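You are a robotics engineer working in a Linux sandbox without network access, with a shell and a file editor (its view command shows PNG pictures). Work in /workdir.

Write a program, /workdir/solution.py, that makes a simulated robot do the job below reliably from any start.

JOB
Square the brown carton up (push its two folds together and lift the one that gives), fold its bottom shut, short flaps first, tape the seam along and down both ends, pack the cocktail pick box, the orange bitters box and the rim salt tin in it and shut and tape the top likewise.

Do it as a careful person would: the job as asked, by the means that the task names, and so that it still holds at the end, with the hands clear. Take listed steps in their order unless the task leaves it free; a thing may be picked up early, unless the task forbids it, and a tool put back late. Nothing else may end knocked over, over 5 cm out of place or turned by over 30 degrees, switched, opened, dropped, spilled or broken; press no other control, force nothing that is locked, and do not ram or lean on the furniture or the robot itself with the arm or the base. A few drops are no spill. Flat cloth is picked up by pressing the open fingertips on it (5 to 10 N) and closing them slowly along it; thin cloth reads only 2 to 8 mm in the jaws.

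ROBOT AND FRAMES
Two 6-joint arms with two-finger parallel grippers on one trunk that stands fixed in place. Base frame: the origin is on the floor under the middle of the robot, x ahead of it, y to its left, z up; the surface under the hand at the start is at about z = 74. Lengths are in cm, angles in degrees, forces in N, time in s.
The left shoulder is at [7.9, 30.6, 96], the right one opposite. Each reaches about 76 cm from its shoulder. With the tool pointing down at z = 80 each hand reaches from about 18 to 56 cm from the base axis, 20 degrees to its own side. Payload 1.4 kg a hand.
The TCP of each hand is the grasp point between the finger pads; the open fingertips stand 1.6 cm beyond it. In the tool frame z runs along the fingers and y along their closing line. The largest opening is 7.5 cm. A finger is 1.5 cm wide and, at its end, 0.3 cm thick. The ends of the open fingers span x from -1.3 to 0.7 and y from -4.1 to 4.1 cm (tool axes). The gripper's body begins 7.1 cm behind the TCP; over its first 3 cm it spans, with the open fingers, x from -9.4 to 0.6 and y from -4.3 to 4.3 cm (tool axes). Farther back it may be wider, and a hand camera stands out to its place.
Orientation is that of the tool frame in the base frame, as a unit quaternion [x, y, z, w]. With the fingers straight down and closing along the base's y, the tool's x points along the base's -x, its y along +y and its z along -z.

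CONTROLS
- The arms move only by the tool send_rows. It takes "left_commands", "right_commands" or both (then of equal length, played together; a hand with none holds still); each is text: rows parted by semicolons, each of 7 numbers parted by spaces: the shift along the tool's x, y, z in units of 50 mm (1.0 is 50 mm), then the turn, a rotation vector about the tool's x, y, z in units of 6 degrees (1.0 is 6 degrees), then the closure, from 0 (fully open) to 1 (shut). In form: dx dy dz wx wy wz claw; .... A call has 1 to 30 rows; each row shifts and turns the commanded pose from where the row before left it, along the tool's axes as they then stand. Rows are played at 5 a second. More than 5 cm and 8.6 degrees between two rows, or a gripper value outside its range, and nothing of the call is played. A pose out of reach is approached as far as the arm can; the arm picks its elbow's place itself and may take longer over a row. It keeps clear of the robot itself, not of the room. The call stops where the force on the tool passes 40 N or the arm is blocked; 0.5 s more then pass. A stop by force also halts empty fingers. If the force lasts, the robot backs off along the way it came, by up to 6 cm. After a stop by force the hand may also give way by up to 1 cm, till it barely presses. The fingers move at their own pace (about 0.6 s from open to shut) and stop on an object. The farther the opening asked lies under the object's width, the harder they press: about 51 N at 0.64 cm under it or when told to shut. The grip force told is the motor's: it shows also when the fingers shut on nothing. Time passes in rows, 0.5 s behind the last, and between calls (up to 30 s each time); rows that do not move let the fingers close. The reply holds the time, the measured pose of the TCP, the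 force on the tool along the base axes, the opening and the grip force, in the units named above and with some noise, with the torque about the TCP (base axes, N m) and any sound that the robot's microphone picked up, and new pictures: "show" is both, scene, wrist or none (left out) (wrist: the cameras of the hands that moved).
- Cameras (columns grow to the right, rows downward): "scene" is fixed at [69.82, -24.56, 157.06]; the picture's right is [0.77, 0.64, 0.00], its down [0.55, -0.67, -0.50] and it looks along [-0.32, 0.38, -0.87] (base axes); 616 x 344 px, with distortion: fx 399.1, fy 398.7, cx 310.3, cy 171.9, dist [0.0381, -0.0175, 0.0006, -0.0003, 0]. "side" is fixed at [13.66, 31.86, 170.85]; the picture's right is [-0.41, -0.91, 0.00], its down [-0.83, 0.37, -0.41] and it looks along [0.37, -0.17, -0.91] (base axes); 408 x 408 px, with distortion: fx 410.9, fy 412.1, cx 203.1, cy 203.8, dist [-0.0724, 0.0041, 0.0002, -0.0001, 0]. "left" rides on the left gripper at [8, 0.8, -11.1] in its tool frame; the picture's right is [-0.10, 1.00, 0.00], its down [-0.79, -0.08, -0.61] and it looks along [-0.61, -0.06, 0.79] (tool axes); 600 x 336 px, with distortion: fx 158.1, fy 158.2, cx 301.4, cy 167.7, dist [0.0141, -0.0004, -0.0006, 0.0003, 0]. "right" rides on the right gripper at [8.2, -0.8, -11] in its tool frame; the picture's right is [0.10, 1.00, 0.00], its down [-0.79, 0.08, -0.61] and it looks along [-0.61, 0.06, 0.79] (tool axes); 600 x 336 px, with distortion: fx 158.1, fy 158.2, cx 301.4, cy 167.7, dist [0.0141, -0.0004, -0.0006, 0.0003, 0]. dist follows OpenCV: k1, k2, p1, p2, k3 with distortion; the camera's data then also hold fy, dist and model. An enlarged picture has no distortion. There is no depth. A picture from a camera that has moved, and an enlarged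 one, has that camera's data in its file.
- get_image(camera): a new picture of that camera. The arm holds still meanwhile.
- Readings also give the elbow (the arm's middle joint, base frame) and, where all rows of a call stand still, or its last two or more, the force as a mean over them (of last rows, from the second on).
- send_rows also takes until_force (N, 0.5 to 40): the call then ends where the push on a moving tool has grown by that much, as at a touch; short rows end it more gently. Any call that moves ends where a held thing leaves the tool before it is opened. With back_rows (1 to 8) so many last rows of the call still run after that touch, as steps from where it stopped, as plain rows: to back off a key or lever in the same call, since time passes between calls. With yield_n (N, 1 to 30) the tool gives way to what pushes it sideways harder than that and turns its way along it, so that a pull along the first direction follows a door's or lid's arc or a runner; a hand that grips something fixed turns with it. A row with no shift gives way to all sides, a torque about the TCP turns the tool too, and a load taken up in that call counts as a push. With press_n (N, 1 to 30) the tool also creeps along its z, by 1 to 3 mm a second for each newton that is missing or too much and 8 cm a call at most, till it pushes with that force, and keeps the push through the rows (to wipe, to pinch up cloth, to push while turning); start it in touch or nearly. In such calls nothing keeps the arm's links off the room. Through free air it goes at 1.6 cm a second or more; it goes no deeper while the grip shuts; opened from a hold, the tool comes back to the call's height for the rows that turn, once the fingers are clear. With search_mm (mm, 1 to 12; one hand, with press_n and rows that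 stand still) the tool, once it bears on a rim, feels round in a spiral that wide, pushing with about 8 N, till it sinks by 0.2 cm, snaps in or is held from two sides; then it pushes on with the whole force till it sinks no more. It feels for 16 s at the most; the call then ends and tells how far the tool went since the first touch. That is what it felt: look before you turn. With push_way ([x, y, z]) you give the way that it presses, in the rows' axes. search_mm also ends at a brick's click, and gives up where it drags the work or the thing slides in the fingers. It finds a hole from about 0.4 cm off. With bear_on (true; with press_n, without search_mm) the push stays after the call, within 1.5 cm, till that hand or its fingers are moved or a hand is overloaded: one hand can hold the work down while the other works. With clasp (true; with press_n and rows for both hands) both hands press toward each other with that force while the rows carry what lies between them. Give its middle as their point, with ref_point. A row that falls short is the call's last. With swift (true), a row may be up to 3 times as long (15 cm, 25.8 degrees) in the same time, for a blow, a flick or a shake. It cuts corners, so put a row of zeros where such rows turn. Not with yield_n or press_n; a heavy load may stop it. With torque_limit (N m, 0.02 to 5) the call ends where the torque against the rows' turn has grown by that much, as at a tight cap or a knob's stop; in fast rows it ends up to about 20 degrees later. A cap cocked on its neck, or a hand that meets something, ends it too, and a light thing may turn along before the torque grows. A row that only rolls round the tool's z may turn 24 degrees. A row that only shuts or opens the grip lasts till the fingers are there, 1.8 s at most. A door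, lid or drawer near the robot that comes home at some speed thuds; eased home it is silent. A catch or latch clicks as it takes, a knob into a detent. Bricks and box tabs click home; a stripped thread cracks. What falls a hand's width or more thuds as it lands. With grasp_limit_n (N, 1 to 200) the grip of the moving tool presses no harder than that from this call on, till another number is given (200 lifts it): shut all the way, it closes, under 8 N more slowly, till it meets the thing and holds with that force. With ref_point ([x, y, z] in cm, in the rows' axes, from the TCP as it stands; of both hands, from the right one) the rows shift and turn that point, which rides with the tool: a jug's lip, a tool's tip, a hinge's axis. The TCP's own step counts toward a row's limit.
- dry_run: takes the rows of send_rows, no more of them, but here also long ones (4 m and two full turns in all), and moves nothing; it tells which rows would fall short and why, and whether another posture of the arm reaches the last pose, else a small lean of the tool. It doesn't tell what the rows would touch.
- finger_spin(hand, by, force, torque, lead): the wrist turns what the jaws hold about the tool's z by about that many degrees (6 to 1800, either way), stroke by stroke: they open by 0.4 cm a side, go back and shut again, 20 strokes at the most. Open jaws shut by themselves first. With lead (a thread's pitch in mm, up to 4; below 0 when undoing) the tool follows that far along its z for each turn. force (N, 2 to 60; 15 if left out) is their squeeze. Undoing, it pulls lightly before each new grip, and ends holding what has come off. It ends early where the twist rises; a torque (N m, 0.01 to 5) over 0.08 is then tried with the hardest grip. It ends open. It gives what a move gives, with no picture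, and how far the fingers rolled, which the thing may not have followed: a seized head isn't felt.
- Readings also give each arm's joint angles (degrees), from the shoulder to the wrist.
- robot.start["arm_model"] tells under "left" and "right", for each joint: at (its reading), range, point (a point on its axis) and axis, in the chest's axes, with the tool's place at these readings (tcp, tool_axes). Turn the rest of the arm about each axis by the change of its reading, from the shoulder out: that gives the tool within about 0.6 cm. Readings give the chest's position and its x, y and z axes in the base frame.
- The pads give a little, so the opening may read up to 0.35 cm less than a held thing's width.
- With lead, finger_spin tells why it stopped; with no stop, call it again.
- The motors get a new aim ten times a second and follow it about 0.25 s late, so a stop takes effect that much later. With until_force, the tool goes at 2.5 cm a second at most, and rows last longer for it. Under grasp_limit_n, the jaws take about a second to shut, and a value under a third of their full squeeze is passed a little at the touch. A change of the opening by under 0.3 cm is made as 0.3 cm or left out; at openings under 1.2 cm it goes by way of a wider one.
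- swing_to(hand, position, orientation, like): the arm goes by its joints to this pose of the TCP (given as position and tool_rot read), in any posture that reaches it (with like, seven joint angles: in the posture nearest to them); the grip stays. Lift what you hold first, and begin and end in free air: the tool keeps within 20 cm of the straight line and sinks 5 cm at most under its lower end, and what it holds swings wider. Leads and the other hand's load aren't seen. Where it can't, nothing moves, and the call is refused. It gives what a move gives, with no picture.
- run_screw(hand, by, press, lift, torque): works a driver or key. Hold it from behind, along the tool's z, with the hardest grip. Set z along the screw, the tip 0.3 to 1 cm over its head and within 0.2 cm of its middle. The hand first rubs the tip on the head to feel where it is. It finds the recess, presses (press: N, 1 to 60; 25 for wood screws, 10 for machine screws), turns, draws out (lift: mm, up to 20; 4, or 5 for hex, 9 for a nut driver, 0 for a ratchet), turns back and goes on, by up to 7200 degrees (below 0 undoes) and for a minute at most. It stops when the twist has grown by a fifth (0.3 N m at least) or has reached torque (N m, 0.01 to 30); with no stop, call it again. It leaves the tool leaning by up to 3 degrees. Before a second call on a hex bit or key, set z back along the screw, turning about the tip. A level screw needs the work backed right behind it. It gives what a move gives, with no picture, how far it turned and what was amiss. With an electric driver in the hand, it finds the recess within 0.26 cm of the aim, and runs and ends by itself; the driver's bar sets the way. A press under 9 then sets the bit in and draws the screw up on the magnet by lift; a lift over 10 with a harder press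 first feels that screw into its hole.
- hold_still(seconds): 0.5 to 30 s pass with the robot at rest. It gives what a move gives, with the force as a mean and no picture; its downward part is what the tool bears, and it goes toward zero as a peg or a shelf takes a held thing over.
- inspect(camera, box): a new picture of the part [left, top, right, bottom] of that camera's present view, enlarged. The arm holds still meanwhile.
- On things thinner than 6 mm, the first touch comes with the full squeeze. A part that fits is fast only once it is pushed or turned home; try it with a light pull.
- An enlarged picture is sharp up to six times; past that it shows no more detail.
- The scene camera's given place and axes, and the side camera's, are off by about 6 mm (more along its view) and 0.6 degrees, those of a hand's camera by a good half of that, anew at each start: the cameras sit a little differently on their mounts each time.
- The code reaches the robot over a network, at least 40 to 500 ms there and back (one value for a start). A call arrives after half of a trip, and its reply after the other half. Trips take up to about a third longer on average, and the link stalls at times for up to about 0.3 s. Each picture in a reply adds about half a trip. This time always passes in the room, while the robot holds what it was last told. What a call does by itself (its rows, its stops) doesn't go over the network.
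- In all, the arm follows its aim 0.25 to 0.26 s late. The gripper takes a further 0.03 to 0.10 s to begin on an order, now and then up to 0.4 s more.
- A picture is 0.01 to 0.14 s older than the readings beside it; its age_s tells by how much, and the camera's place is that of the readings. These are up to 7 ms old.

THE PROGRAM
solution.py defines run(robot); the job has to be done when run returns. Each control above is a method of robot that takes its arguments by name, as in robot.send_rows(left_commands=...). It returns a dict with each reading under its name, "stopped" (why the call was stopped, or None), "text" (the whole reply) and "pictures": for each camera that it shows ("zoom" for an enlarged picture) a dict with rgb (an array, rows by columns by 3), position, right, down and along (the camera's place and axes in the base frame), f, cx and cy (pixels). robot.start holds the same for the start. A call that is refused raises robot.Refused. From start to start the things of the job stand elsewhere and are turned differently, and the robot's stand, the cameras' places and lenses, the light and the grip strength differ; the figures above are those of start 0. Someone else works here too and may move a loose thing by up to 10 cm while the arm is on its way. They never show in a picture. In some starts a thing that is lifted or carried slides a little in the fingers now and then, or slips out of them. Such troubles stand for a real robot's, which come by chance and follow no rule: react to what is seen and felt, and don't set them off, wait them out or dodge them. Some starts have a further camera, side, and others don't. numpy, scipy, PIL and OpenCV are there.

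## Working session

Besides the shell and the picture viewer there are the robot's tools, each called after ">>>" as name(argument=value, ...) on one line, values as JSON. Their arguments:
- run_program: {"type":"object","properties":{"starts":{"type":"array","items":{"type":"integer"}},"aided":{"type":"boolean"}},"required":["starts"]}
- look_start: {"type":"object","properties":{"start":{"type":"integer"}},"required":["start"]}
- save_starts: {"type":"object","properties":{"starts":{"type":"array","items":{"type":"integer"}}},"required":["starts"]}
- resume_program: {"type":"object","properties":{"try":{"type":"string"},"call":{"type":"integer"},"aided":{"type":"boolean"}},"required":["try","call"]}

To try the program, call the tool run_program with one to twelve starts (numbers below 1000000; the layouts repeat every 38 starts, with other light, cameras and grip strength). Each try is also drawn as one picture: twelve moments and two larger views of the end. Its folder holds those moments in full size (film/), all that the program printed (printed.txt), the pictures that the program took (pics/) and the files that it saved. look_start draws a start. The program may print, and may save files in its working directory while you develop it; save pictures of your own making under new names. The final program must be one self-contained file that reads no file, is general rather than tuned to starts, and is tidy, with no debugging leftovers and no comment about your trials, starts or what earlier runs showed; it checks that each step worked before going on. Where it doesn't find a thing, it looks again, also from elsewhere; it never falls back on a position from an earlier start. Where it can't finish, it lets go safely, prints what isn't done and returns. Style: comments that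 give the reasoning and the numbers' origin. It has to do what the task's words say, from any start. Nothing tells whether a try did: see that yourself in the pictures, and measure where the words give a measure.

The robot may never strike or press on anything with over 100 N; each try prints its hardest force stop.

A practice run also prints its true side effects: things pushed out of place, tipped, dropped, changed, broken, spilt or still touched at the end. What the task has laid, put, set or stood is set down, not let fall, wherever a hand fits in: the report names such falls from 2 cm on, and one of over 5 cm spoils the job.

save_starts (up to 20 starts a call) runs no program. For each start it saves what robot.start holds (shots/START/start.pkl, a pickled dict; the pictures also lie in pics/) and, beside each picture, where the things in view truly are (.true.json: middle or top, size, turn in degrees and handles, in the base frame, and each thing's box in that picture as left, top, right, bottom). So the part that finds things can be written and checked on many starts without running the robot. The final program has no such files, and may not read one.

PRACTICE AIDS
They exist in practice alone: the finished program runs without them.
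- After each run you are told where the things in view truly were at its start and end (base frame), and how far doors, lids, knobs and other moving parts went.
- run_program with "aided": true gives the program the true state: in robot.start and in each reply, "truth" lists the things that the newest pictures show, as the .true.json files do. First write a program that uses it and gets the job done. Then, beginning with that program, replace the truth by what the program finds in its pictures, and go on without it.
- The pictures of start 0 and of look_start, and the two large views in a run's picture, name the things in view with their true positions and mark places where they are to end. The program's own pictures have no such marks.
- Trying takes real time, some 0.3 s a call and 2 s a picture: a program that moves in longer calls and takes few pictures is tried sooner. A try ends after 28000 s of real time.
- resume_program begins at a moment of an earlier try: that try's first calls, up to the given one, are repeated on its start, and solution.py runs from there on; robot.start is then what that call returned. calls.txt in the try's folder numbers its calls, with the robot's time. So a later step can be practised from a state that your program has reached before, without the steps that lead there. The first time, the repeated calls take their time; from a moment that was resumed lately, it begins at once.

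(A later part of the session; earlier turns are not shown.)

>>> run_program(starts=[4,5,7,10,11,15,18,1], aided=true)

```text
start 4: the program ran to its end; ended at 455 s after 183 calls; force stops 0; side effects: none; picture: runs/071_start4/film.png
truly, at the start (base frame, cm): brown carton middle [36.4, 1.4, 74.2], turned -86.0 degrees; cocktail pick box middle [50.9, 31.5, 76.0], turned 161.0 degrees; brown carton inside top [32.0, 1.0, 81.8], turned -86.0 degrees; orange bitters box middle [48.0, 23.0, 76.9], turned 161.0 degrees; rim salt tin middle [54.0, 40.3, 76.8], turned 161.0 degrees; brown carton front bottom flap middle [27.5, 0.7, 74.2], turned to 0.0 degrees (shut 90.0, open 0.0); brown carton left bottom flap middle [27.7, 3.8, 74.8], turned to 0.0 degrees (shut 90.0, open 0.0); brown carton back bottom flap middle [28.6, -14.2, 75.1], turned to 0.0 degrees (shut 90.0, open 0.0); brown carton left wall middle [36.2, 4.4, 74.8], turned to 2.0 degrees (shut 90.0, open 0.0); brown carton back wall middle [37.5, -13.6, 75.1], turned to 178.0 degrees (shut 90.0, open 0.0); brown carton right bottom flap middle [29.2, -17.2, 74.4], turned to -0.0 degrees (shut 90.0, open 0.0); brown carton right wall middle [37.7, -16.6, 74.4], turned to 2.0 degrees (shut 90.0, open 0.0); brown carton left top flap middle [44.7, 5.0, 74.8], turned to 0.0 degrees (shut 90.0, open 0.0); brown carton front top flap middle [45.3, 2.0, 74.2], turned to 0.0 degrees (shut 90.0, open 0.0); brown carton back top flap middle [46.3, -13.0, 75.1], turned to 0.0 degrees (shut 90.0, open 0.0); brown carton right top flap middle [46.1, -16.0, 74.4], turned to -0.0 degrees (shut 90.0, open 0.0)
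truly, at the end (base frame, cm): brown carton middle [34.7, -3.9, 86.6], turned -129.0 degrees; cocktail pick box middle [50.9, 31.5, 76.0], turned 161.0 degrees; brown carton inside top [40.7, -8.8, 91.1], turned -129.0 degrees; orange bitters box middle [48.0, 23.0, 76.9], turned 161.0 degrees; rim salt tin middle [54.0, 40.3, 76.8], turned 161.0 degrees; brown carton right bottom flap middle [36.3, -14.3, 91.0], turned to 95.6 degrees (shut 90.0, open 0.0); brown carton front bottom flap middle [37.1, -5.8, 94.0], turned to 52.7 degrees (shut 90.0, open 0.0); brown carton right wall middle [33.8, -17.2, 86.6], turned to 88.5 degrees (shut 90.0, open 0.0); brown carton back bottom flap middle [44.0, -12.0, 94.0], turned to 52.8 degrees (shut 90.0, open 0.0); brown carton left bottom flap middle [44.8, -3.6, 91.2], turned to 91.8 degrees (shut 90.0, open 0.0); brown carton back wall middle [46.4, -13.9, 86.6], turned to 91.5 degrees (shut 90.0, open 0.0); brown carton right top flap middle [33.8, -17.2, 78.2], turned to -0.1 degrees (shut 90.0, open 0.0); brown carton front top flap middle [34.8, -4.0, 77.8], turned to 2.1 degrees (shut 90.0, open 0.0); brown carton left wall middle [47.3, -0.7, 86.6], turned to 88.5 degrees (shut 90.0, open 0.0); brown carton back top flap middle [46.3, -13.9, 77.8], turned to 0.9 degrees (shut 90.0, open 0.0); brown carton left top flap middle [47.3, -0.7, 78.2], turned to -0.0 degrees (shut 90.0, open 0.0)
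truly, parts that move: brown carton front bottom flap turns from 90 (shut) to 0 (open) degrees: 0 at the start, -1.5 to 90.4 on the way, 52.7 at the end; brown carton left bottom flap turns from 90 (shut) to 0 (open) degrees: 0 at the start, 0 to 154.3 on the way, 91.8 at the end; brown carton back bottom flap turns from 90 (shut) to 0 (open) degrees: 0 at the start, -0.3 to 90.5 on the way, 52.8 at the end; brown carton left wall turns from 90 (shut) to 0 (open) degrees: 2 at the start, 2 to 135 on the way, 88.5 at the end; brown carton back wall turns from 90 (shut) to 0 (open) degrees: 178 at the start, 45 to 178 on the way, 91.5 at the end; brown carton right bottom flap turns from 90 (shut) to 0 (open) degrees: -0 at the start, -1 to 159.4 on the way, 95.6 at the end; brown carton right wall turns from 90 (shut) to 0 (open) degrees: 2 at the start, 2 to 135 on the way, 88.5 at the end; brown carton left top flap turns from 90 (shut) to 0 (open) degrees: 0 at the start, 0 to 0 on the way, -0 at the end

start 5: the program ran to its end; ended at 430 s after 179 calls; force stops 0; side effects: none; picture: runs/071_start5/film.png
truly, at the start (base frame, cm): brown carton middle [35.7, 10.9, 74.2], turned -84.0 degrees; cocktail pick box middle [45.3, 38.0, 76.0], turned -115.0 degrees; brown carton inside top [31.3, 10.4, 81.8], turned -84.0 degrees; orange bitters box middle [53.4, 34.1, 76.9], turned -115.0 degrees; rim salt tin middle [36.9, 42.0, 76.8], turned -115.0 degrees; brown carton back bottom flap middle [28.5, -5.0, 75.1], turned to 0.0 degrees (shut 90.0, open 0.0); brown carton front bottom flap middle [26.9, 9.9, 74.2], turned to 0.1 degrees (shut 90.0, open 0.0); brown carton left bottom flap middle [26.9, 13.0, 74.8], turned to 0.0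 degrees (shut 90.0, open 0.0); brown carton back wall middle [37.4, -4.0, 75.1], turned to 178.0 degrees (shut 90.0, open 0.0); brown carton right bottom flap middle [29.3, -7.9, 74.4], turned to -0.0 degrees (shut 90.0, open 0.0); brown carton left wall middle [35.4, 13.9, 74.8], turned to 2.0 degrees (shut 90.0, open 0.0); brown carton right wall middle [37.7, -7.0, 74.4], turned to 2.0 degrees (shut 90.0, open 0.0); gift board middle [44.8, 38.2, 74.4], turned -115.0 degrees; brown carton back top flap middle [46.2, -3.0, 75.1], turned to 0.0 degrees (shut 90.0, open 0.0); brown carton front top flap middle [44.5, 11.9, 74.2], turned to 0.1 degrees (shut 90.0, open 0.0); brown carton left top flap middle [43.8, 14.8, 74.8], turned to 0.0 degrees (shut 90.0, open 0.0)
truly, at the end (base frame, cm): brown carton middle [24.6, 7.4, 86.6], turned -95.0 degrees; cocktail pick box middle [45.3, 38.0, 76.0], turned -115.0 degrees; brown carton inside top [32.2, 6.8, 91.1], turned -95.0 degrees; orange bitters box middle [53.4, 34.1, 76.9], turned -115.0 degrees; rim salt tin middle [36.9, 42.0, 76.8], turned -115.0 degrees; brown carton front bottom flap middle [27.6, 7.2, 94.0], turned to 52.7 degrees (shut 90.0, open 0.0); brown carton left bottom flap middle [32.6, 13.3, 91.2], turned to 92.3 degrees (shut 90.0, open 0.0); brown carton back bottom flap middle [36.8, 5.8, 94.0], turned to 52.8 degrees (shut 90.0, open 0.0); brown carton right bottom flap middle [31.8, -0.4, 91.1], turned to 92.6 degrees (shut 90.0, open 0.0); brown carton left wall middle [33.1, 17.1, 86.6], turned to 87.4 degrees (shut 90.0, open 0.0); brown carton right wall middle [31.3, -4.2, 86.6], turned to 87.4 degrees (shut 90.0, open 0.0); brown carton back wall middle [39.8, 5.5, 86.6], turned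 to 92.6 degrees (shut 90.0, open 0.0); brown carton front top flap middle [24.7, 7.4, 77.8], turned to 2.0 degrees (shut 90.0, open 0.0); brown carton left top flap middle [33.1, 17.1, 78.2], turned to 0.0 degrees (shut 90.0, open 0.0); brown carton right top flap middle [31.3, -4.2, 78.2], turned to -1.1 degrees (shut 90.0, open 0.0); brown carton back top flap middle [39.8, 5.5, 77.8], turned to 0.2 degrees (shut 90.0, open 0.0)
truly, parts that move: brown carton back bottom flap turns from 90 (shut) to 0 (open) degrees: 0 at the start, 0 to 90.4 on the way, 52.8 at the end; brown carton front bottom flap turns from 90 (shut) to 0 (open) degrees: 0.1 at the start, -1.4 to 90.4 on the way, 52.7 at the end; brown carton left bottom flap turns from 90 (shut) to 0 (open) degrees: 0 at the start, 0 to 153.4 on the way, 92.3 at the end; brown carton back wall turns from 90 (shut) to 0 (open) degrees: 178 at the start, 45 to 178 on the way, 92.6 at the end; brown carton right bottom flap turns from 90 (shut) to 0 (open) degrees: -0 at the start, -1.3 to 154.5 on the way, 92.6 at the end; brown carton left wall turns from 90 (shut) to 0 (open) degrees: 2 at the start, 2 to 135 on the way, 87.4 at the end; brown carton right wall turns from 90 (shut) to 0 (open) degrees: 2 at the start, 2 to 135 on the way, 87.4 at the end; brown carton back top flap turns from 90 (shut) to 0 (open) degrees: 0 at the start, -0.2 to 0.5 on the way, 0.2 at the end

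start 7: the program ran to its end; ended at 507 s after 234 calls; force stops 0; side effects: none; picture: runs/071_start7/film.png
truly, at the start (base frame, cm): brown carton middle [41.3, 7.4, 74.2], turned -50.0 degrees; cocktail pick box middle [38.1, 35.5, 76.0], turned 94.0 degrees; brown carton inside top [37.8, 4.5, 81.8], turned -50.0 degrees; orange bitters box middle [29.1, 35.0, 76.9], turned 94.0 degrees; rim salt tin middle [47.4, 36.1, 76.8], turned 94.0 degrees; brown carton left bottom flap middle [32.8, 4.2, 74.8], turned to 0.0 degrees (shut 90.0, open 0.0); brown carton front bottom flap middle [34.5, 1.7, 74.2], turned to 0.0 degrees (shut 90.0, open 0.0); gift board middle [38.6, 35.6, 74.4], turned 94.0 degrees; brown carton left wall middle [39.3, 9.7, 74.8], turned to 2.0 degrees (shut 90.0, open 0.0); brown carton back bottom flap middle [44.1, -9.8, 75.1], turned to 0.0 degrees (shut 90.0, open 0.0); brown carton left top flap middle [45.9, 15.1, 74.8], turned to 0.0 degrees (shut 90.0, open 0.0); brown carton back wall middle [50.9, -4.1, 75.1], turned to 178.0 degrees (shut 90.0, open 0.0); brown carton front top flap middle [48.1, 13.1, 74.2], turned to 0.0 degrees (shut 90.0, open 0.0); brown carton back top flap middle [57.7, 1.5, 75.1], turned to 0.0 degrees (shut 90.0, open 0.0); red tape gun middle [43.4, -33.6, 77.8], turned 2.0 degrees; tape gun board middle [43.9, -33.9, 74.4], turned -88.0 degrees
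truly, at the end (base frame, cm): brown carton middle [34.8, 16.1, 74.2], turned -86.0 degrees; cocktail pick box middle [38.1, 35.5, 76.0], turned 94.0 degrees; brown carton inside top [30.3, 15.9, 81.8], turned -86.0 degrees; orange bitters box middle [29.1, 35.0, 76.9], turned 94.0 degrees; rim salt tin middle [47.4, 36.1, 76.8], turned 94.0 degrees; brown carton left bottom flap middle [26.1, 18.9, 76.3], turned to 0.0 degrees (shut 90.0, open 0.0); brown carton left wall middle [34.6, 19.4, 76.3], turned to 13.7 degrees (shut 90.0, open 0.0); brown carton back bottom flap middle [26.8, 1.0, 78.1], turned to 0.0 degrees (shut 90.0, open 0.0); brown carton front bottom flap middle [25.9, 15.6, 74.2], turned to 0.0 degrees (shut 90.0, open 0.0); brown carton right bottom flap middle [27.4, -2.2, 76.0], turned to 0.6 degrees (shut 90.0, open 0.0); brown carton back wall middle [35.7, 1.6, 78.1], turned to 166.3 degrees (shut 90.0, open 0.0); brown carton left top flap middle [43.1, 19.9, 76.3], turned to 0.0 degrees (shut 90.0, open 0.0); brown carton right wall middle [35.9, -1.7, 76.0], turned to 13.7 degrees (shut 90.0, open 0.0); brown carton front top flap middle [43.7, 16.7, 74.2], turned to 0.5 degrees (shut 90.0, open 0.0); brown carton back top flap middle [44.6, 2.2, 78.1], turned to 0.0 degrees (shut 90.0, open 0.0); gift board middle [38.6, 35.6, 74.4], turned 94.0 degrees
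truly, parts that move: brown carton left bottom flap turns from 90 (shut) to 0 (open) degrees: 0 at the start, 0 to 0 on the way, 0 at the end; brown carton front bottom flap turns from 90 (shut) to 0 (open) degrees: 0 at the start, 0 to 0.1 on the way, 0 at the end; brown carton left wall turns from 90 (shut) to 0 (open) degrees: 2 at the start, 2 to 36 on the way, 13.7 at the end; brown carton back bottom flap turns from 90 (shut) to 0 (open) degrees: 0 at the start, 0 to 0 on the way, 0 at the end; brown carton left top flap turns from 90 (shut) to 0 (open) degrees: 0 at the start, 0 to 0 on the way, 0 at the end; brown carton back wall turns from 90 (shut) to 0 (open) degrees: 178 at the start, 144 to 178 on the way, 166.3 at the end; brown carton front top flap turns from 90 (shut) to 0 (open) degrees: 0 at the start, 0 to 0.6 on the way, 0.5 at the end; brown carton back top flap turns from 90 (shut) to 0 (open) degrees: 0 at the start, 0 to 0 on the way, 0 at the end

start 10: the program ran to its end; ended at 173 s after 81 calls; force stops 0; side effects: none; picture: runs/071_start10/film.png
truly, at the start (base frame, cm): brown carton middle [36.7, 6.2, 74.2], turned -87.0 degrees; cocktail pick box middle [44.0, 32.0, 76.0], turned 76.0 degrees; brown carton inside top [32.3, 6.0, 81.8], turned -87.0 degrees; orange bitters box middle [35.3, 34.3, 76.9], turned 76.0 degrees; rim salt tin middle [53.0, 29.7, 76.8], turned 76.0 degrees; brown carton back bottom flap middle [28.6, -9.2, 75.1], turned to 0.0 degrees (shut 90.0, open 0.0); brown carton front bottom flap middle [27.8, 5.8, 74.2], turned to 0.0 degrees (shut 90.0, open 0.0); brown carton left bottom flap middle [28.1, 8.8, 74.8], turned to 0.0 degrees (shut 90.0, open 0.0); brown carton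 back wall middle [37.5, -8.7, 75.1], turned to 178.0 degrees (shut 90.0, open 0.0); brown carton left wall middle [36.6, 9.2, 74.8], turned to 2.0 degrees (shut 90.0, open 0.0); brown carton back top flap middle [46.4, -8.3, 75.1], turned to 0.0 degrees (shut 90.0, open 0.0); brown carton front top flap middle [45.6, 6.7, 74.2], turned to 0.0 degrees (shut 90.0, open 0.0); brown carton left top flap middle [45.0, 9.7, 74.8], turned to 0.0 degrees (shut 90.0, open 0.0); gift board middle [44.5, 31.9, 74.4], turned 76.0 degrees; red tape gun middle [42.2, -27.9, 77.8], turned -1.0 degrees; tape gun board middle [42.6, -28.3, 74.4], turned -91.0 degrees
truly, at the end (base frame, cm): brown carton middle [36.7, 6.2, 74.2], turned -87.0 degrees; cocktail pick box middle [44.0, 32.0, 76.0], turned 76.0 degrees; brown carton inside top [32.3, 6.0, 81.8], turned -87.0 degrees; orange bitters box middle [35.3, 34.3, 76.9], turned 76.0 degrees; rim salt tin middle [53.0, 29.7, 76.8], turned 76.0 degrees; brown carton back bottom flap middle [28.6, -9.2, 75.1], turned to 0.0 degrees (shut 90.0, open 0.0); brown carton left bottom flap middle [28.1, 8.8, 74.8], turned to 0.0 degrees (shut 90.0, open 0.0); brown carton front bottom flap middle [27.8, 5.8, 74.2], turned to 0.0 degrees (shut 90.0, open 0.0); brown carton left wall middle [36.6, 9.2, 74.8], turned to 2.0 degrees (shut 90.0, open 0.0); brown carton back wall middle [37.5, -8.7, 75.1], turned to 178.0 degrees (shut 90.0, open 0.0); red tape gun middle [42.2, -27.9, 77.8], turned -1.0 degrees; brown carton left top flap middle [45.0, 9.7, 74.8], turned to 0.0 degrees (shut 90.0, open 0.0); brown carton back top flap middle [46.4, -8.3, 75.1], turned to 0.0 degrees (shut 90.0, open 0.0); brown carton front top flap middle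 [45.6, 6.7, 74.2], turned to 0.0 degrees (shut 90.0, open 0.0); tape gun board middle [42.6, -28.3, 74.4], turned -91.0 degrees; gift board middle [44.5, 31.9, 74.4], turned 76.0 degrees
truly, parts that move: brown carton back bottom flap turns from 90 (shut) to 0 (open) degrees: 0 at the start, 0 to 0 on the way, 0 at the end; brown carton front bottom flap turns from 90 (shut) to 0 (open) degrees: 0 at the start, 0 to 0 on the way, 0 at the end; brown carton left bottom flap turns from 90 (shut) to 0 (open) degrees: 0 at the start, 0 to 0 on the way, 0 at the end; brown carton back wall turns from 90 (shut) to 0 (open) degrees: 178 at the start, 178 to 178 on the way, 178 at the end; brown carton left wall turns from 90 (shut) to 0 (open) degrees: 2 at the start, 2 to 2 on the way, 2 at the end; brown carton back top flap turns from 90 (shut) to 0 (open) degrees: 0 at the start, 0 to 0 on the way, 0 at the end; brown carton front top flap turns from 90 (shut) to 0 (open) degrees: 0 at the start, 0 to 0 on the way, 0 at the end; brown carton left top flap turns from 90 (shut) to 0 (open) degrees: 0 at the start, 0 to 0 on the way, 0 at the end

start 11: the program ran to its end; ended at 450 s after 198 calls; force stops 1, the hardest at 40 N; side effects: none; picture: runs/071_start11/film.png
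truly, at the start (base frame, cm): brown carton middle [34.8, 1.3, 74.2], turned -76.0 degrees; cocktail pick box middle [33.8, 33.5, 76.0], turned 176.0 degrees; brown carton inside top [30.5, 0.2, 81.8], turned -76.0 degrees; orange bitters box middle [33.1, 24.6, 76.9], turned 176.0 degrees; rim salt tin middle [34.4, 42.8, 76.8], turned 176.0 degrees; brown carton left bottom flap middle [25.8, 2.2, 74.8], turned to 0.0 degrees (shut 90.0, open 0.0); brown carton front bottom flap middle [26.2, -0.9, 74.2], turned to 0.0 degrees (shut 90.0, open 0.0); gift board middle [33.8, 34.0, 74.4], turned 176.0 degrees; brown carton left wall middle [34.1, 4.2, 74.8], turned to 2.0 degrees (shut 90.0, open 0.0); brown carton back bottom flap middle [29.8, -15.4, 75.1], turned to 0.0 degrees (shut 90.0, open 0.0); brown carton left top flap middle [42.3, 6.3, 74.8], turned to 0.0 degrees (shut 90.0, open 0.0); brown carton front top flap middle [43.4, 3.5, 74.2], turned to 0.0 degrees (shut 90.0, open 0.0); brown carton back wall middle [38.4, -13.2, 75.1], turned to 178.0 degrees (shut 90.0, open 0.0); brown carton right bottom flap middle [30.9, -18.2, 74.4], turned to -0.0 degrees (shut 90.0, open 0.0); brown carton right wall middle [39.2, -16.2, 74.4], turned to 2.0 degrees (shut 90.0, open 0.0); brown carton back top flap middle [47.1, -11.1, 75.1], turned to 0.0 degrees (shut 90.0, open 0.0)
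truly, at the end (base frame, cm): brown carton middle [25.1, 1.2, 86.6], turned -108.0 degrees; cocktail pick box middle [33.8, 33.5, 76.0], turned 176.0 degrees; orange bitters box middle [33.1, 24.6, 76.9], turned 176.0 degrees; rim salt tin middle [34.4, 42.8, 76.8], turned 176.0 degrees; brown carton right bottom flap middle [30.3, -8.0, 91.2], turned to 92.1 degrees (shut 90.0, open 0.0); brown carton front bottom flap middle [28.0, 0.2, 94.0], turned to 52.7 degrees (shut 90.0, open 0.0); brown carton right wall middle [29.0, -11.6, 86.6], turned to 88.3 degrees (shut 90.0, open 0.0); brown carton left bottom flap middle [34.4, 5.1, 91.1], turned to 94.1 degrees (shut 90.0, open 0.0); brown carton back bottom flap middle [36.7, -3.1, 94.0], turned to 52.7 degrees (shut 90.0, open 0.0); brown carton left wall middle [35.7, 8.7, 86.6], turned to 88.3 degrees (shut 90.0, open 0.0); brown carton back wall middle [39.6, -4.1, 86.6], turned to 91.7 degrees (shut 90.0, open 0.0); brown carton right top flap middle [29.0, -11.6, 78.2], turned to -0.3 degrees (shut 90.0, open 0.0); brown carton front top flap middle [25.2, 1.1, 77.8], turned to 1.8 degrees (shut 90.0, open 0.0); brown carton left top flap middle [35.7, 8.7, 78.2], turned to 0.1 degrees (shut 90.0, open 0.0); brown carton back top flap middle [39.5, -4.0, 77.8], turned to 1.1 degrees (shut 90.0, open 0.0); gift board middle [33.8, 34.0, 74.4], turned 176.0 degrees
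truly, parts that move: brown carton left bottom flap turns from 90 (shut) to 0 (open) degrees: 0 at the start, 0 to 156.7 on the way, 94.1 at the end; brown carton front bottom flap turns from 90 (shut) to 0 (open) degrees: 0 at the start, -1.5 to 90.4 on the way, 52.7 at the end; brown carton left wall turns from 90 (shut) to 0 (open) degrees: 2 at the start, 2 to 135 on the way, 88.3 at the end; brown carton back bottom flap turns from 90 (shut) to 0 (open) degrees: 0 at the start, 0 to 90.4 on the way, 52.7 at the end; brown carton left top flap turns from 90 (shut) to 0 (open) degrees: 0 at the start, -0.2 to 0.1 on the way, 0.1 at the end; brown carton front top flap turns from 90 (shut) to 0 (open) degrees: 0 at the start, 0 to 2.2 on the way, 1.8 at the end; brown carton back wall turns from 90 (shut) to 0 (open) degrees: 178 at the start, 45 to 178 on the way, 91.7 at the end; brown carton right bottom flap turns from 90 (shut) to 0 (open) degrees: -0 at the start, -1.9 to 153.8 on the way, 92.1 at the end

start 15: the program ran to its end; ended at 408 s after 175 calls; force stops 0; side effects: none; picture: runs/071_start15/film.png
truly, at the start (base frame, cm): brown carton middle [30.5, 7.5, 74.2], turned -79.0 degrees; cocktail pick box middle [42.1, 40.0, 76.0], turned -3.0 degrees; brown carton inside top [26.1, 6.7, 81.8], turned -79.0 degrees; orange bitters box middle [42.5, 49.0, 76.9], turned -3.0 degrees; rim salt tin middle [41.6, 30.7, 76.8], turned -3.0 degrees; brown carton front bottom flap middle [21.8, 5.9, 74.2], turned to 0.0 degrees (shut 90.0, open 0.0); brown carton left wall middle [29.9, 10.5, 74.8], turned to 2.0 degrees (shut 90.0, open 0.0); brown carton left bottom flap middle [21.6, 8.9, 74.8], turned to 0.0 degrees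 (shut 90.0, open 0.0); brown carton back wall middle [33.3, -7.2, 75.1], turned to 178.0 degrees (shut 90.0, open 0.0); brown carton back bottom flap middle [24.5, -8.9, 75.1], turned to 0.0 degrees (shut 90.0, open 0.0); brown carton left top flap middle [38.3, 12.0, 74.8], turned to 0.0 degrees (shut 90.0, open 0.0); brown carton front top flap middle [39.2, 9.1, 74.2], turned to 0.0 degrees (shut 90.0, open 0.0); brown carton right bottom flap middle [25.5, -11.8, 74.4], turned to -0.0 degrees (shut 90.0, open 0.0); brown carton right wall middle [33.8, -10.2, 74.4], turned to 2.0 degrees (shut 90.0, open 0.0); gift board middle [42.0, 39.5, 74.4], turned -3.0 degrees; brown carton back top flap middle [42.0, -5.6, 75.1], turned to 0.0 degrees (shut 90.0, open 0.0)
truly, at the end (base frame, cm): brown carton middle [26.9, 7.2, 86.6], turned -143.0 degrees; cocktail pick box middle [42.1, 40.0, 76.0], turned -3.0 degrees; brown carton inside top [31.5, 1.1, 91.1], turned -143.0 degrees; orange bitters box middle [42.5, 49.0, 76.9], turned -3.0 degrees; rim salt tin middle [41.6, 30.7, 76.8], turned -3.0 degrees; brown carton front bottom flap middle [28.7, 4.8, 94.0], turned to 52.7 degrees (shut 90.0, open 0.0); brown carton right bottom flap middle [25.8, -3.3, 91.1], turned to 92.8 degrees (shut 90.0, open 0.0); brown carton back bottom flap middle [33.8, -3.0, 94.0], turned to 52.7 degrees (shut 90.0, open 0.0); brown carton right wall middle [22.7, -5.5, 86.6], turned to 87.7 degrees (shut 90.0, open 0.0); brown carton left bottom flap middle [36.7, 5.1, 91.2], turned to 92.0 degrees (shut 90.0, open 0.0); brown carton back wall middle [35.6, -5.4, 86.6], turned to 92.3 degrees (shut 90.0, open 0.0); brown carton left wall middle [39.8, 7.3, 86.6], turned to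 87.7 degrees (shut 90.0, open 0.0); brown carton right top flap middle [22.6, -5.5, 78.2], turned to -0.1 degrees (shut 90.0, open 0.0); brown carton front top flap middle [27.0, 7.1, 77.8], turned to 2.0 degrees (shut 90.0, open 0.0); brown carton back top flap middle [35.6, -5.4, 77.8], turned to 0.4 degrees (shut 90.0, open 0.0); brown carton left top flap middle [39.8, 7.3, 78.2], turned to -0.0 degrees (shut 90.0, open 0.0)
truly, parts that move: brown carton front bottom flap turns from 90 (shut) to 0 (open) degrees: 0 at the start, -1.5 to 90.4 on the way, 52.7 at the end; brown carton left wall turns from 90 (shut) to 0 (open) degrees: 2 at the start, 2 to 135 on the way, 87.7 at the end; brown carton left bottom flap turns from 90 (shut) to 0 (open) degrees: 0 at the start, 0 to 153.1 on the way, 92 at the end; brown carton back wall turns from 90 (shut) to 0 (open) degrees: 178 at the start, 45 to 178 on the way, 92.3 at the end; brown carton back bottom flap turns from 90 (shut) to 0 (open) degrees: 0 at the start, -0.9 to 90.4 on the way, 52.7 at the end; brown carton left top flap turns from 90 (shut) to 0 (open) degrees: 0 at the start, 0 to 0 on the way, -0 at the end; brown carton front top flap turns from 90 (shut) to 0 (open) degrees: 0 at the start, 0 to 2.6 on the way, 2 at the end; brown carton right bottom flap turns from 90 (shut) to 0 (open) degrees: -0 at the start, -0 to 154.8 on the way, 92.8 at the end

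start 18: the program ran to its end; ended at 234 s after 120 calls; force stops 0; side effects: none; picture: runs/071_start18/film.png
truly, at the start (base frame, cm): brown carton middle [34.7, 1.6, 74.2], turned -78.0 degrees; cocktail pick box middle [36.6, 31.6, 76.0], turned 12.0 degrees; brown carton inside top [30.3, 0.7, 81.8], turned -78.0 degrees; orange bitters box middle [34.8, 40.4, 76.9], turned 12.0 degrees; rim salt tin middle [38.5, 22.5, 76.8], turned 12.0 degrees; brown carton left bottom flap middle [25.8, 2.9, 74.8], turned to 0.0 degrees (shut 90.0, open 0.0); brown carton front bottom flap middle [26.0, -0.2, 74.2], turned to 0.0 degrees (shut 90.0, open 0.0); brown carton left wall middle [34.1, 4.6, 74.8], turned to 2.0 degrees (shut 90.0, open 0.0); brown carton back bottom flap middle [29.0, -14.9, 75.1], turned to 0.0 degrees (shut 90.0, open 0.0); brown carton left top flap middle [42.4, 6.3, 74.8], turned to 0.0 degrees (shut 90.0, open 0.0); brown carton back wall middle [37.7, -13.1, 75.1], turned to 178.0 degrees (shut 90.0, open 0.0); brown carton front top flap middle [43.4, 3.4, 74.2], turned to 0.0 degrees (shut 90.0, open 0.0); gift board middle [36.7, 31.1, 74.4], turned 12.0 degrees; brown carton right bottom flap middle [30.0, -17.7, 74.4], turned to -0.0 degrees (shut 90.0, open 0.0); brown carton right wall middle [38.4, -16.0, 74.4], turned to 2.0 degrees (shut 90.0, open 0.0); brown carton back top flap middle [46.4, -11.3, 75.1], turned to 0.0 degrees (shut 90.0, open 0.0)
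truly, at the end (base frame, cm): cocktail pick box middle [36.6, 31.6, 76.0], turned 12.0 degrees; brown carton inside top [23.0, 2.7, 82.3], turned -70.0 degrees; orange bitters box middle [34.8, 40.4, 76.9], turned 12.0 degrees; rim salt tin middle [38.5, 22.5, 76.8], turned 12.0 degrees; brown carton back bottom flap middle [24.0, -12.6, 74.9], turned to 0.0 degrees (shut 90.0, open 0.0); brown carton left bottom flap middle [18.1, 4.4, 75.4], turned to -0.3 degrees (shut 90.0, open 0.0); brown carton left wall middle [26.1, 7.4, 75.4], turned to 2.0 degrees (shut 90.0, open 0.0); brown carton right bottom flap middle [25.4, -15.3, 74.2], turned to 0.3 degrees (shut 90.0, open 0.0); brown carton back wall middle [32.3, -9.5, 75.0], turned to 178.0 degrees (shut 90.0, open 0.0); brown carton front bottom flap middle [18.8, 1.5, 74.7], turned to 0.7 degrees (shut 90.0, open 0.0); brown carton right wall middle [33.3, -12.3, 74.2], turned to 2.0 degrees (shut 90.0, open 0.0); brown carton left top flap middle [34.0, 10.3, 75.5], turned to 0.2 degrees (shut 90.0, open 0.0); brown carton front top flap middle [35.4, 7.6, 74.7], turned to 0.2 degrees (shut 90.0, open 0.0); brown carton back top flap middle [40.6, -6.4, 75.0], turned to 0.4 degrees (shut 90.0, open 0.0); brown carton right top flap middle [41.3, -9.4, 74.3], turned to -0.1 degrees (shut 90.0, open 0.0); gift board middle [36.7, 31.1, 74.4], turned 12.0 degrees
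truly, parts that move: brown carton left bottom flap turns from 90 (shut) to 0 (open) degrees: 0 at the start, -0.3 to 0 on the way, -0.3 at the end; brown carton front bottom flap turns from 90 (shut) to 0 (open) degrees: 0 at the start, 0 to 0.7 on the way, 0.7 at the end; brown carton left wall turns from 90 (shut) to 0 (open) degrees: 2 at the start, 2 to 2.6 on the way, 2 at the end; brown carton back bottom flap turns from 90 (shut) to 0 (open) degrees: 0 at the start, 0 to 0 on the way, 0 at the end; brown carton left top flap turns from 90 (shut) to 0 (open) degrees: 0 at the start, 0 to 0.2 on the way, 0.2 at the end; brown carton back wall turns from 90 (shut) to 0 (open) degrees: 178 at the start, 177.4 to 178 on the way, 178 at the end; brown carton front top flap turns from 90 (shut) to 0 (open) degrees: 0 at the start, 0 to 0.3 on the way, 0.2 at the end; brown carton right bottom flap turns from 90 (shut) to 0 (open) degrees: -0 at the start, -0 to 0.3 on the way, 0.3 at the end

start 1: the program ran to its end; ended at 474 s after 210 calls; force stops 0; side effects: none; picture: runs/071_start1/film.png
truly, at the start (base frame, cm): brown carton middle [35.2, 8.2, 74.2], turned -91.0 degrees; cocktail pick box middle [42.6, 41.6, 76.0], turned -11.0 degrees; brown carton inside top [30.8, 8.3, 81.8], turned -91.0 degrees; orange bitters box middle [44.4, 50.4, 76.9], turned -11.0 degrees; rim salt tin middle [40.8, 32.5, 76.8], turned -11.0 degrees; brown carton front bottom flap middle [26.3, 8.4, 74.2], turned to 0.0 degrees (shut 90.0, open 0.0); brown carton left bottom flap middle [26.8, 11.4, 74.8], turned to 0.0 degrees (shut 90.0, open 0.0); brown carton back bottom flap middle [26.0, -6.6, 75.1], turned to 0.0 degrees (shut 90.0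, open 0.0); brown carton left wall middle [35.3, 11.2, 74.8], turned to 2.0 degrees (shut 90.0, open 0.0); brown carton back wall middle [34.9, -6.8, 75.1], turned to 178.0 degrees (shut 90.0, open 0.0); brown carton right bottom flap middle [26.3, -9.6, 74.4], turned to -0.0 degrees (shut 90.0, open 0.0); brown carton right wall middle [34.8, -9.8, 74.4], turned to 2.0 degrees (shut 90.0, open 0.0); brown carton left top flap middle [43.8, 11.0, 74.8], turned to 0.0 degrees (shut 90.0, open 0.0); brown carton front top flap middle [44.1, 8.0, 74.2], turned to 0.0 degrees (shut 90.0, open 0.0); brown carton back top flap middle [43.8, -7.0, 75.1], turned to 0.0 degrees (shut 90.0, open 0.0); brown carton right top flap middle [43.3, -10.0, 74.4], turned to -0.0 degrees (shut 90.0, open 0.0)
truly, at the end (base frame, cm): brown carton middle [38.3, 1.8, 86.6], turned -100.0 degrees; cocktail pick box middle [42.6, 41.6, 76.0], turned -11.0 degrees; orange bitters box middle [44.4, 50.4, 76.9], turned -11.0 degrees; rim salt tin middle [40.8, 32.5, 76.8], turned -11.0 degrees; brown carton front bottom flap middle [41.3, 1.3, 94.0], turned to 52.8 degrees (shut 90.0, open 0.0); brown carton right bottom flap middle [44.7, -6.0, 91.1], turned to 94.1 degrees (shut 90.0, open 0.0); brown carton left bottom flap middle [47.2, 7.6, 91.2], turned to 92.1 degrees (shut 90.0, open 0.0); brown carton right wall middle [44.2, -9.7, 86.6], turned to 91.7 degrees (shut 90.0, open 0.0); brown carton left wall middle [47.7, 11.3, 86.6], turned to 91.7 degrees (shut 90.0, open 0.0); brown carton back bottom flap middle [50.6, 0.3, 94.0], turned to 52.8 degrees (shut 90.0, open 0.0); brown carton front top flap middle [38.4, 1.8, 77.8], turned to 0.6 degrees (shut 90.0, open 0.0);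 brown carton right top flap middle [44.2, -9.7, 78.2], turned to 0.0 degrees (shut 90.0, open 0.0); brown carton left top flap middle [47.7, 11.3, 78.2], turned to -0.0 degrees (shut 90.0, open 0.0); red tape gun middle [39.9, -32.6, 77.8], turned 6.0 degrees; brown carton back wall middle [53.6, -0.2, 86.6], turned to 88.3 degrees (shut 90.0, open 0.0); tape gun board middle [40.3, -32.9, 74.4], turned -84.0 degrees
truly, parts that move: brown carton front bottom flap turns from 90 (shut) to 0 (open) degrees: 0 at the start, -2.9 to 90.5 on the way, 52.8 at the end; brown carton left bottom flap turns from 90 (shut) to 0 (open) degrees: 0 at the start, 0 to 154.5 on the way, 92.1 at the end; brown carton back bottom flap turns from 90 (shut) to 0 (open) degrees: 0 at the start, 0 to 90.5 on the way, 52.8 at the end; brown carton left wall turns from 90 (shut) to 0 (open) degrees: 2 at the start, 2 to 135 on the way, 91.7 at the end; brown carton back wall turns from 90 (shut) to 0 (open) degrees: 178 at the start, 45 to 178 on the way, 88.3 at the end; brown carton right bottom flap turns from 90 (shut) to 0 (open) degrees: -0 at the start, -0 to 158.4 on the way, 94.1 at the end; brown carton right wall turns from 90 (shut) to 0 (open) degrees: 2 at the start, 2 to 135 on the way, 91.7 at the end; brown carton left top flap turns from 90 (shut) to 0 (open) degrees: 0 at the start, 0 to 0 on the way, -0 at the end
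```

```bash
cd /workdir/dev; cat S; ./S 071
```

```text
#!/bin/bash
# S run: one short summary per start
for d in /workdir/runs/$1*; do echo "$(basename $d): $(grep '== s' $d/log.txt | awk '{printf "%s@%s ", $3, $1}') $(grep '== s' $d/log.txt | tail -1 | grep -o '[0-9]*s cpu.*')"; grep "MISHAP\|BLOCKED\|GAVE\|DONE\|FAIL\|False" $d/log.txt | cut -c1-${2:-150} | head -${3:-4}; done
071_start1: s0@0 s1@67 s2@102  261s cpu 27
203 DONE 539s
071_start10: s0@0 s1@63  162s cpu 23
63 slide -1 0.20 [36.6 -1.2 81.8] False
63 MISHAP Trouble('the hands cannot get at the carton to square it up') begin:1398 < open_out:1734 < square_up:1757
69 slide -1 0.20 [36.6 -1.2 81.8] False
69 MISHAP Trouble('the hands cannot get at the carton to square it up') begin:1398 < open_out:1734 < square_up:1757
071_start11: s0@0 s1@64 s2@133  361s cpu 32
80 BLOCKED stopped in row 3 (left hand): the force on the tool passed its limit at 40 N (the readings are from after the stop); the commanded pose is 
192 DONE 517s
071_start15: s0@0 s1@66 s2@109  276s cpu 27
169 DONE 442s
071_start18: s0@0 s1@64  152s cpu 21
99 slide -1 0.20 [34.6 -9.6 81.8] False
99 MISHAP Trouble('the hands cannot get at the carton to square it up') begin:1398 < open_out:1734 < square_up:1757
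105 slide -1.6333313 0.20 [29.8 -2.8 81.8] False
105 MISHAP Trouble('the hands cannot get at the carton to square it up') begin:1398 < open_out:1734 < square_up:1757
071_start4: s0@0 s1@66 s2@95  292s cpu 30
177 DONE 533s
071_start5: s0@0 s1@66 s2@109  315s cpu 28
172 DONE 484s
071_start7: s0@0 s1@76  164s cpu 24
215 MISHAP Trouble('the hands cannot get at the carton to square it up') begin:1398 < open_out:1734 < square_up:1757
222 MISHAP Trouble('the hands cannot get at the carton to square it up') begin:1398 < open_out:1734 < square_up:1757
226 MISHAP Trouble('the hands cannot get at the carton to square it up') begin:1398 < open_out:1734 < square_up:1757
230 MISHAP Trouble('the hands cannot get at the carton to square it up') begin:1398 < open_out:1734 < square_up:1757
```

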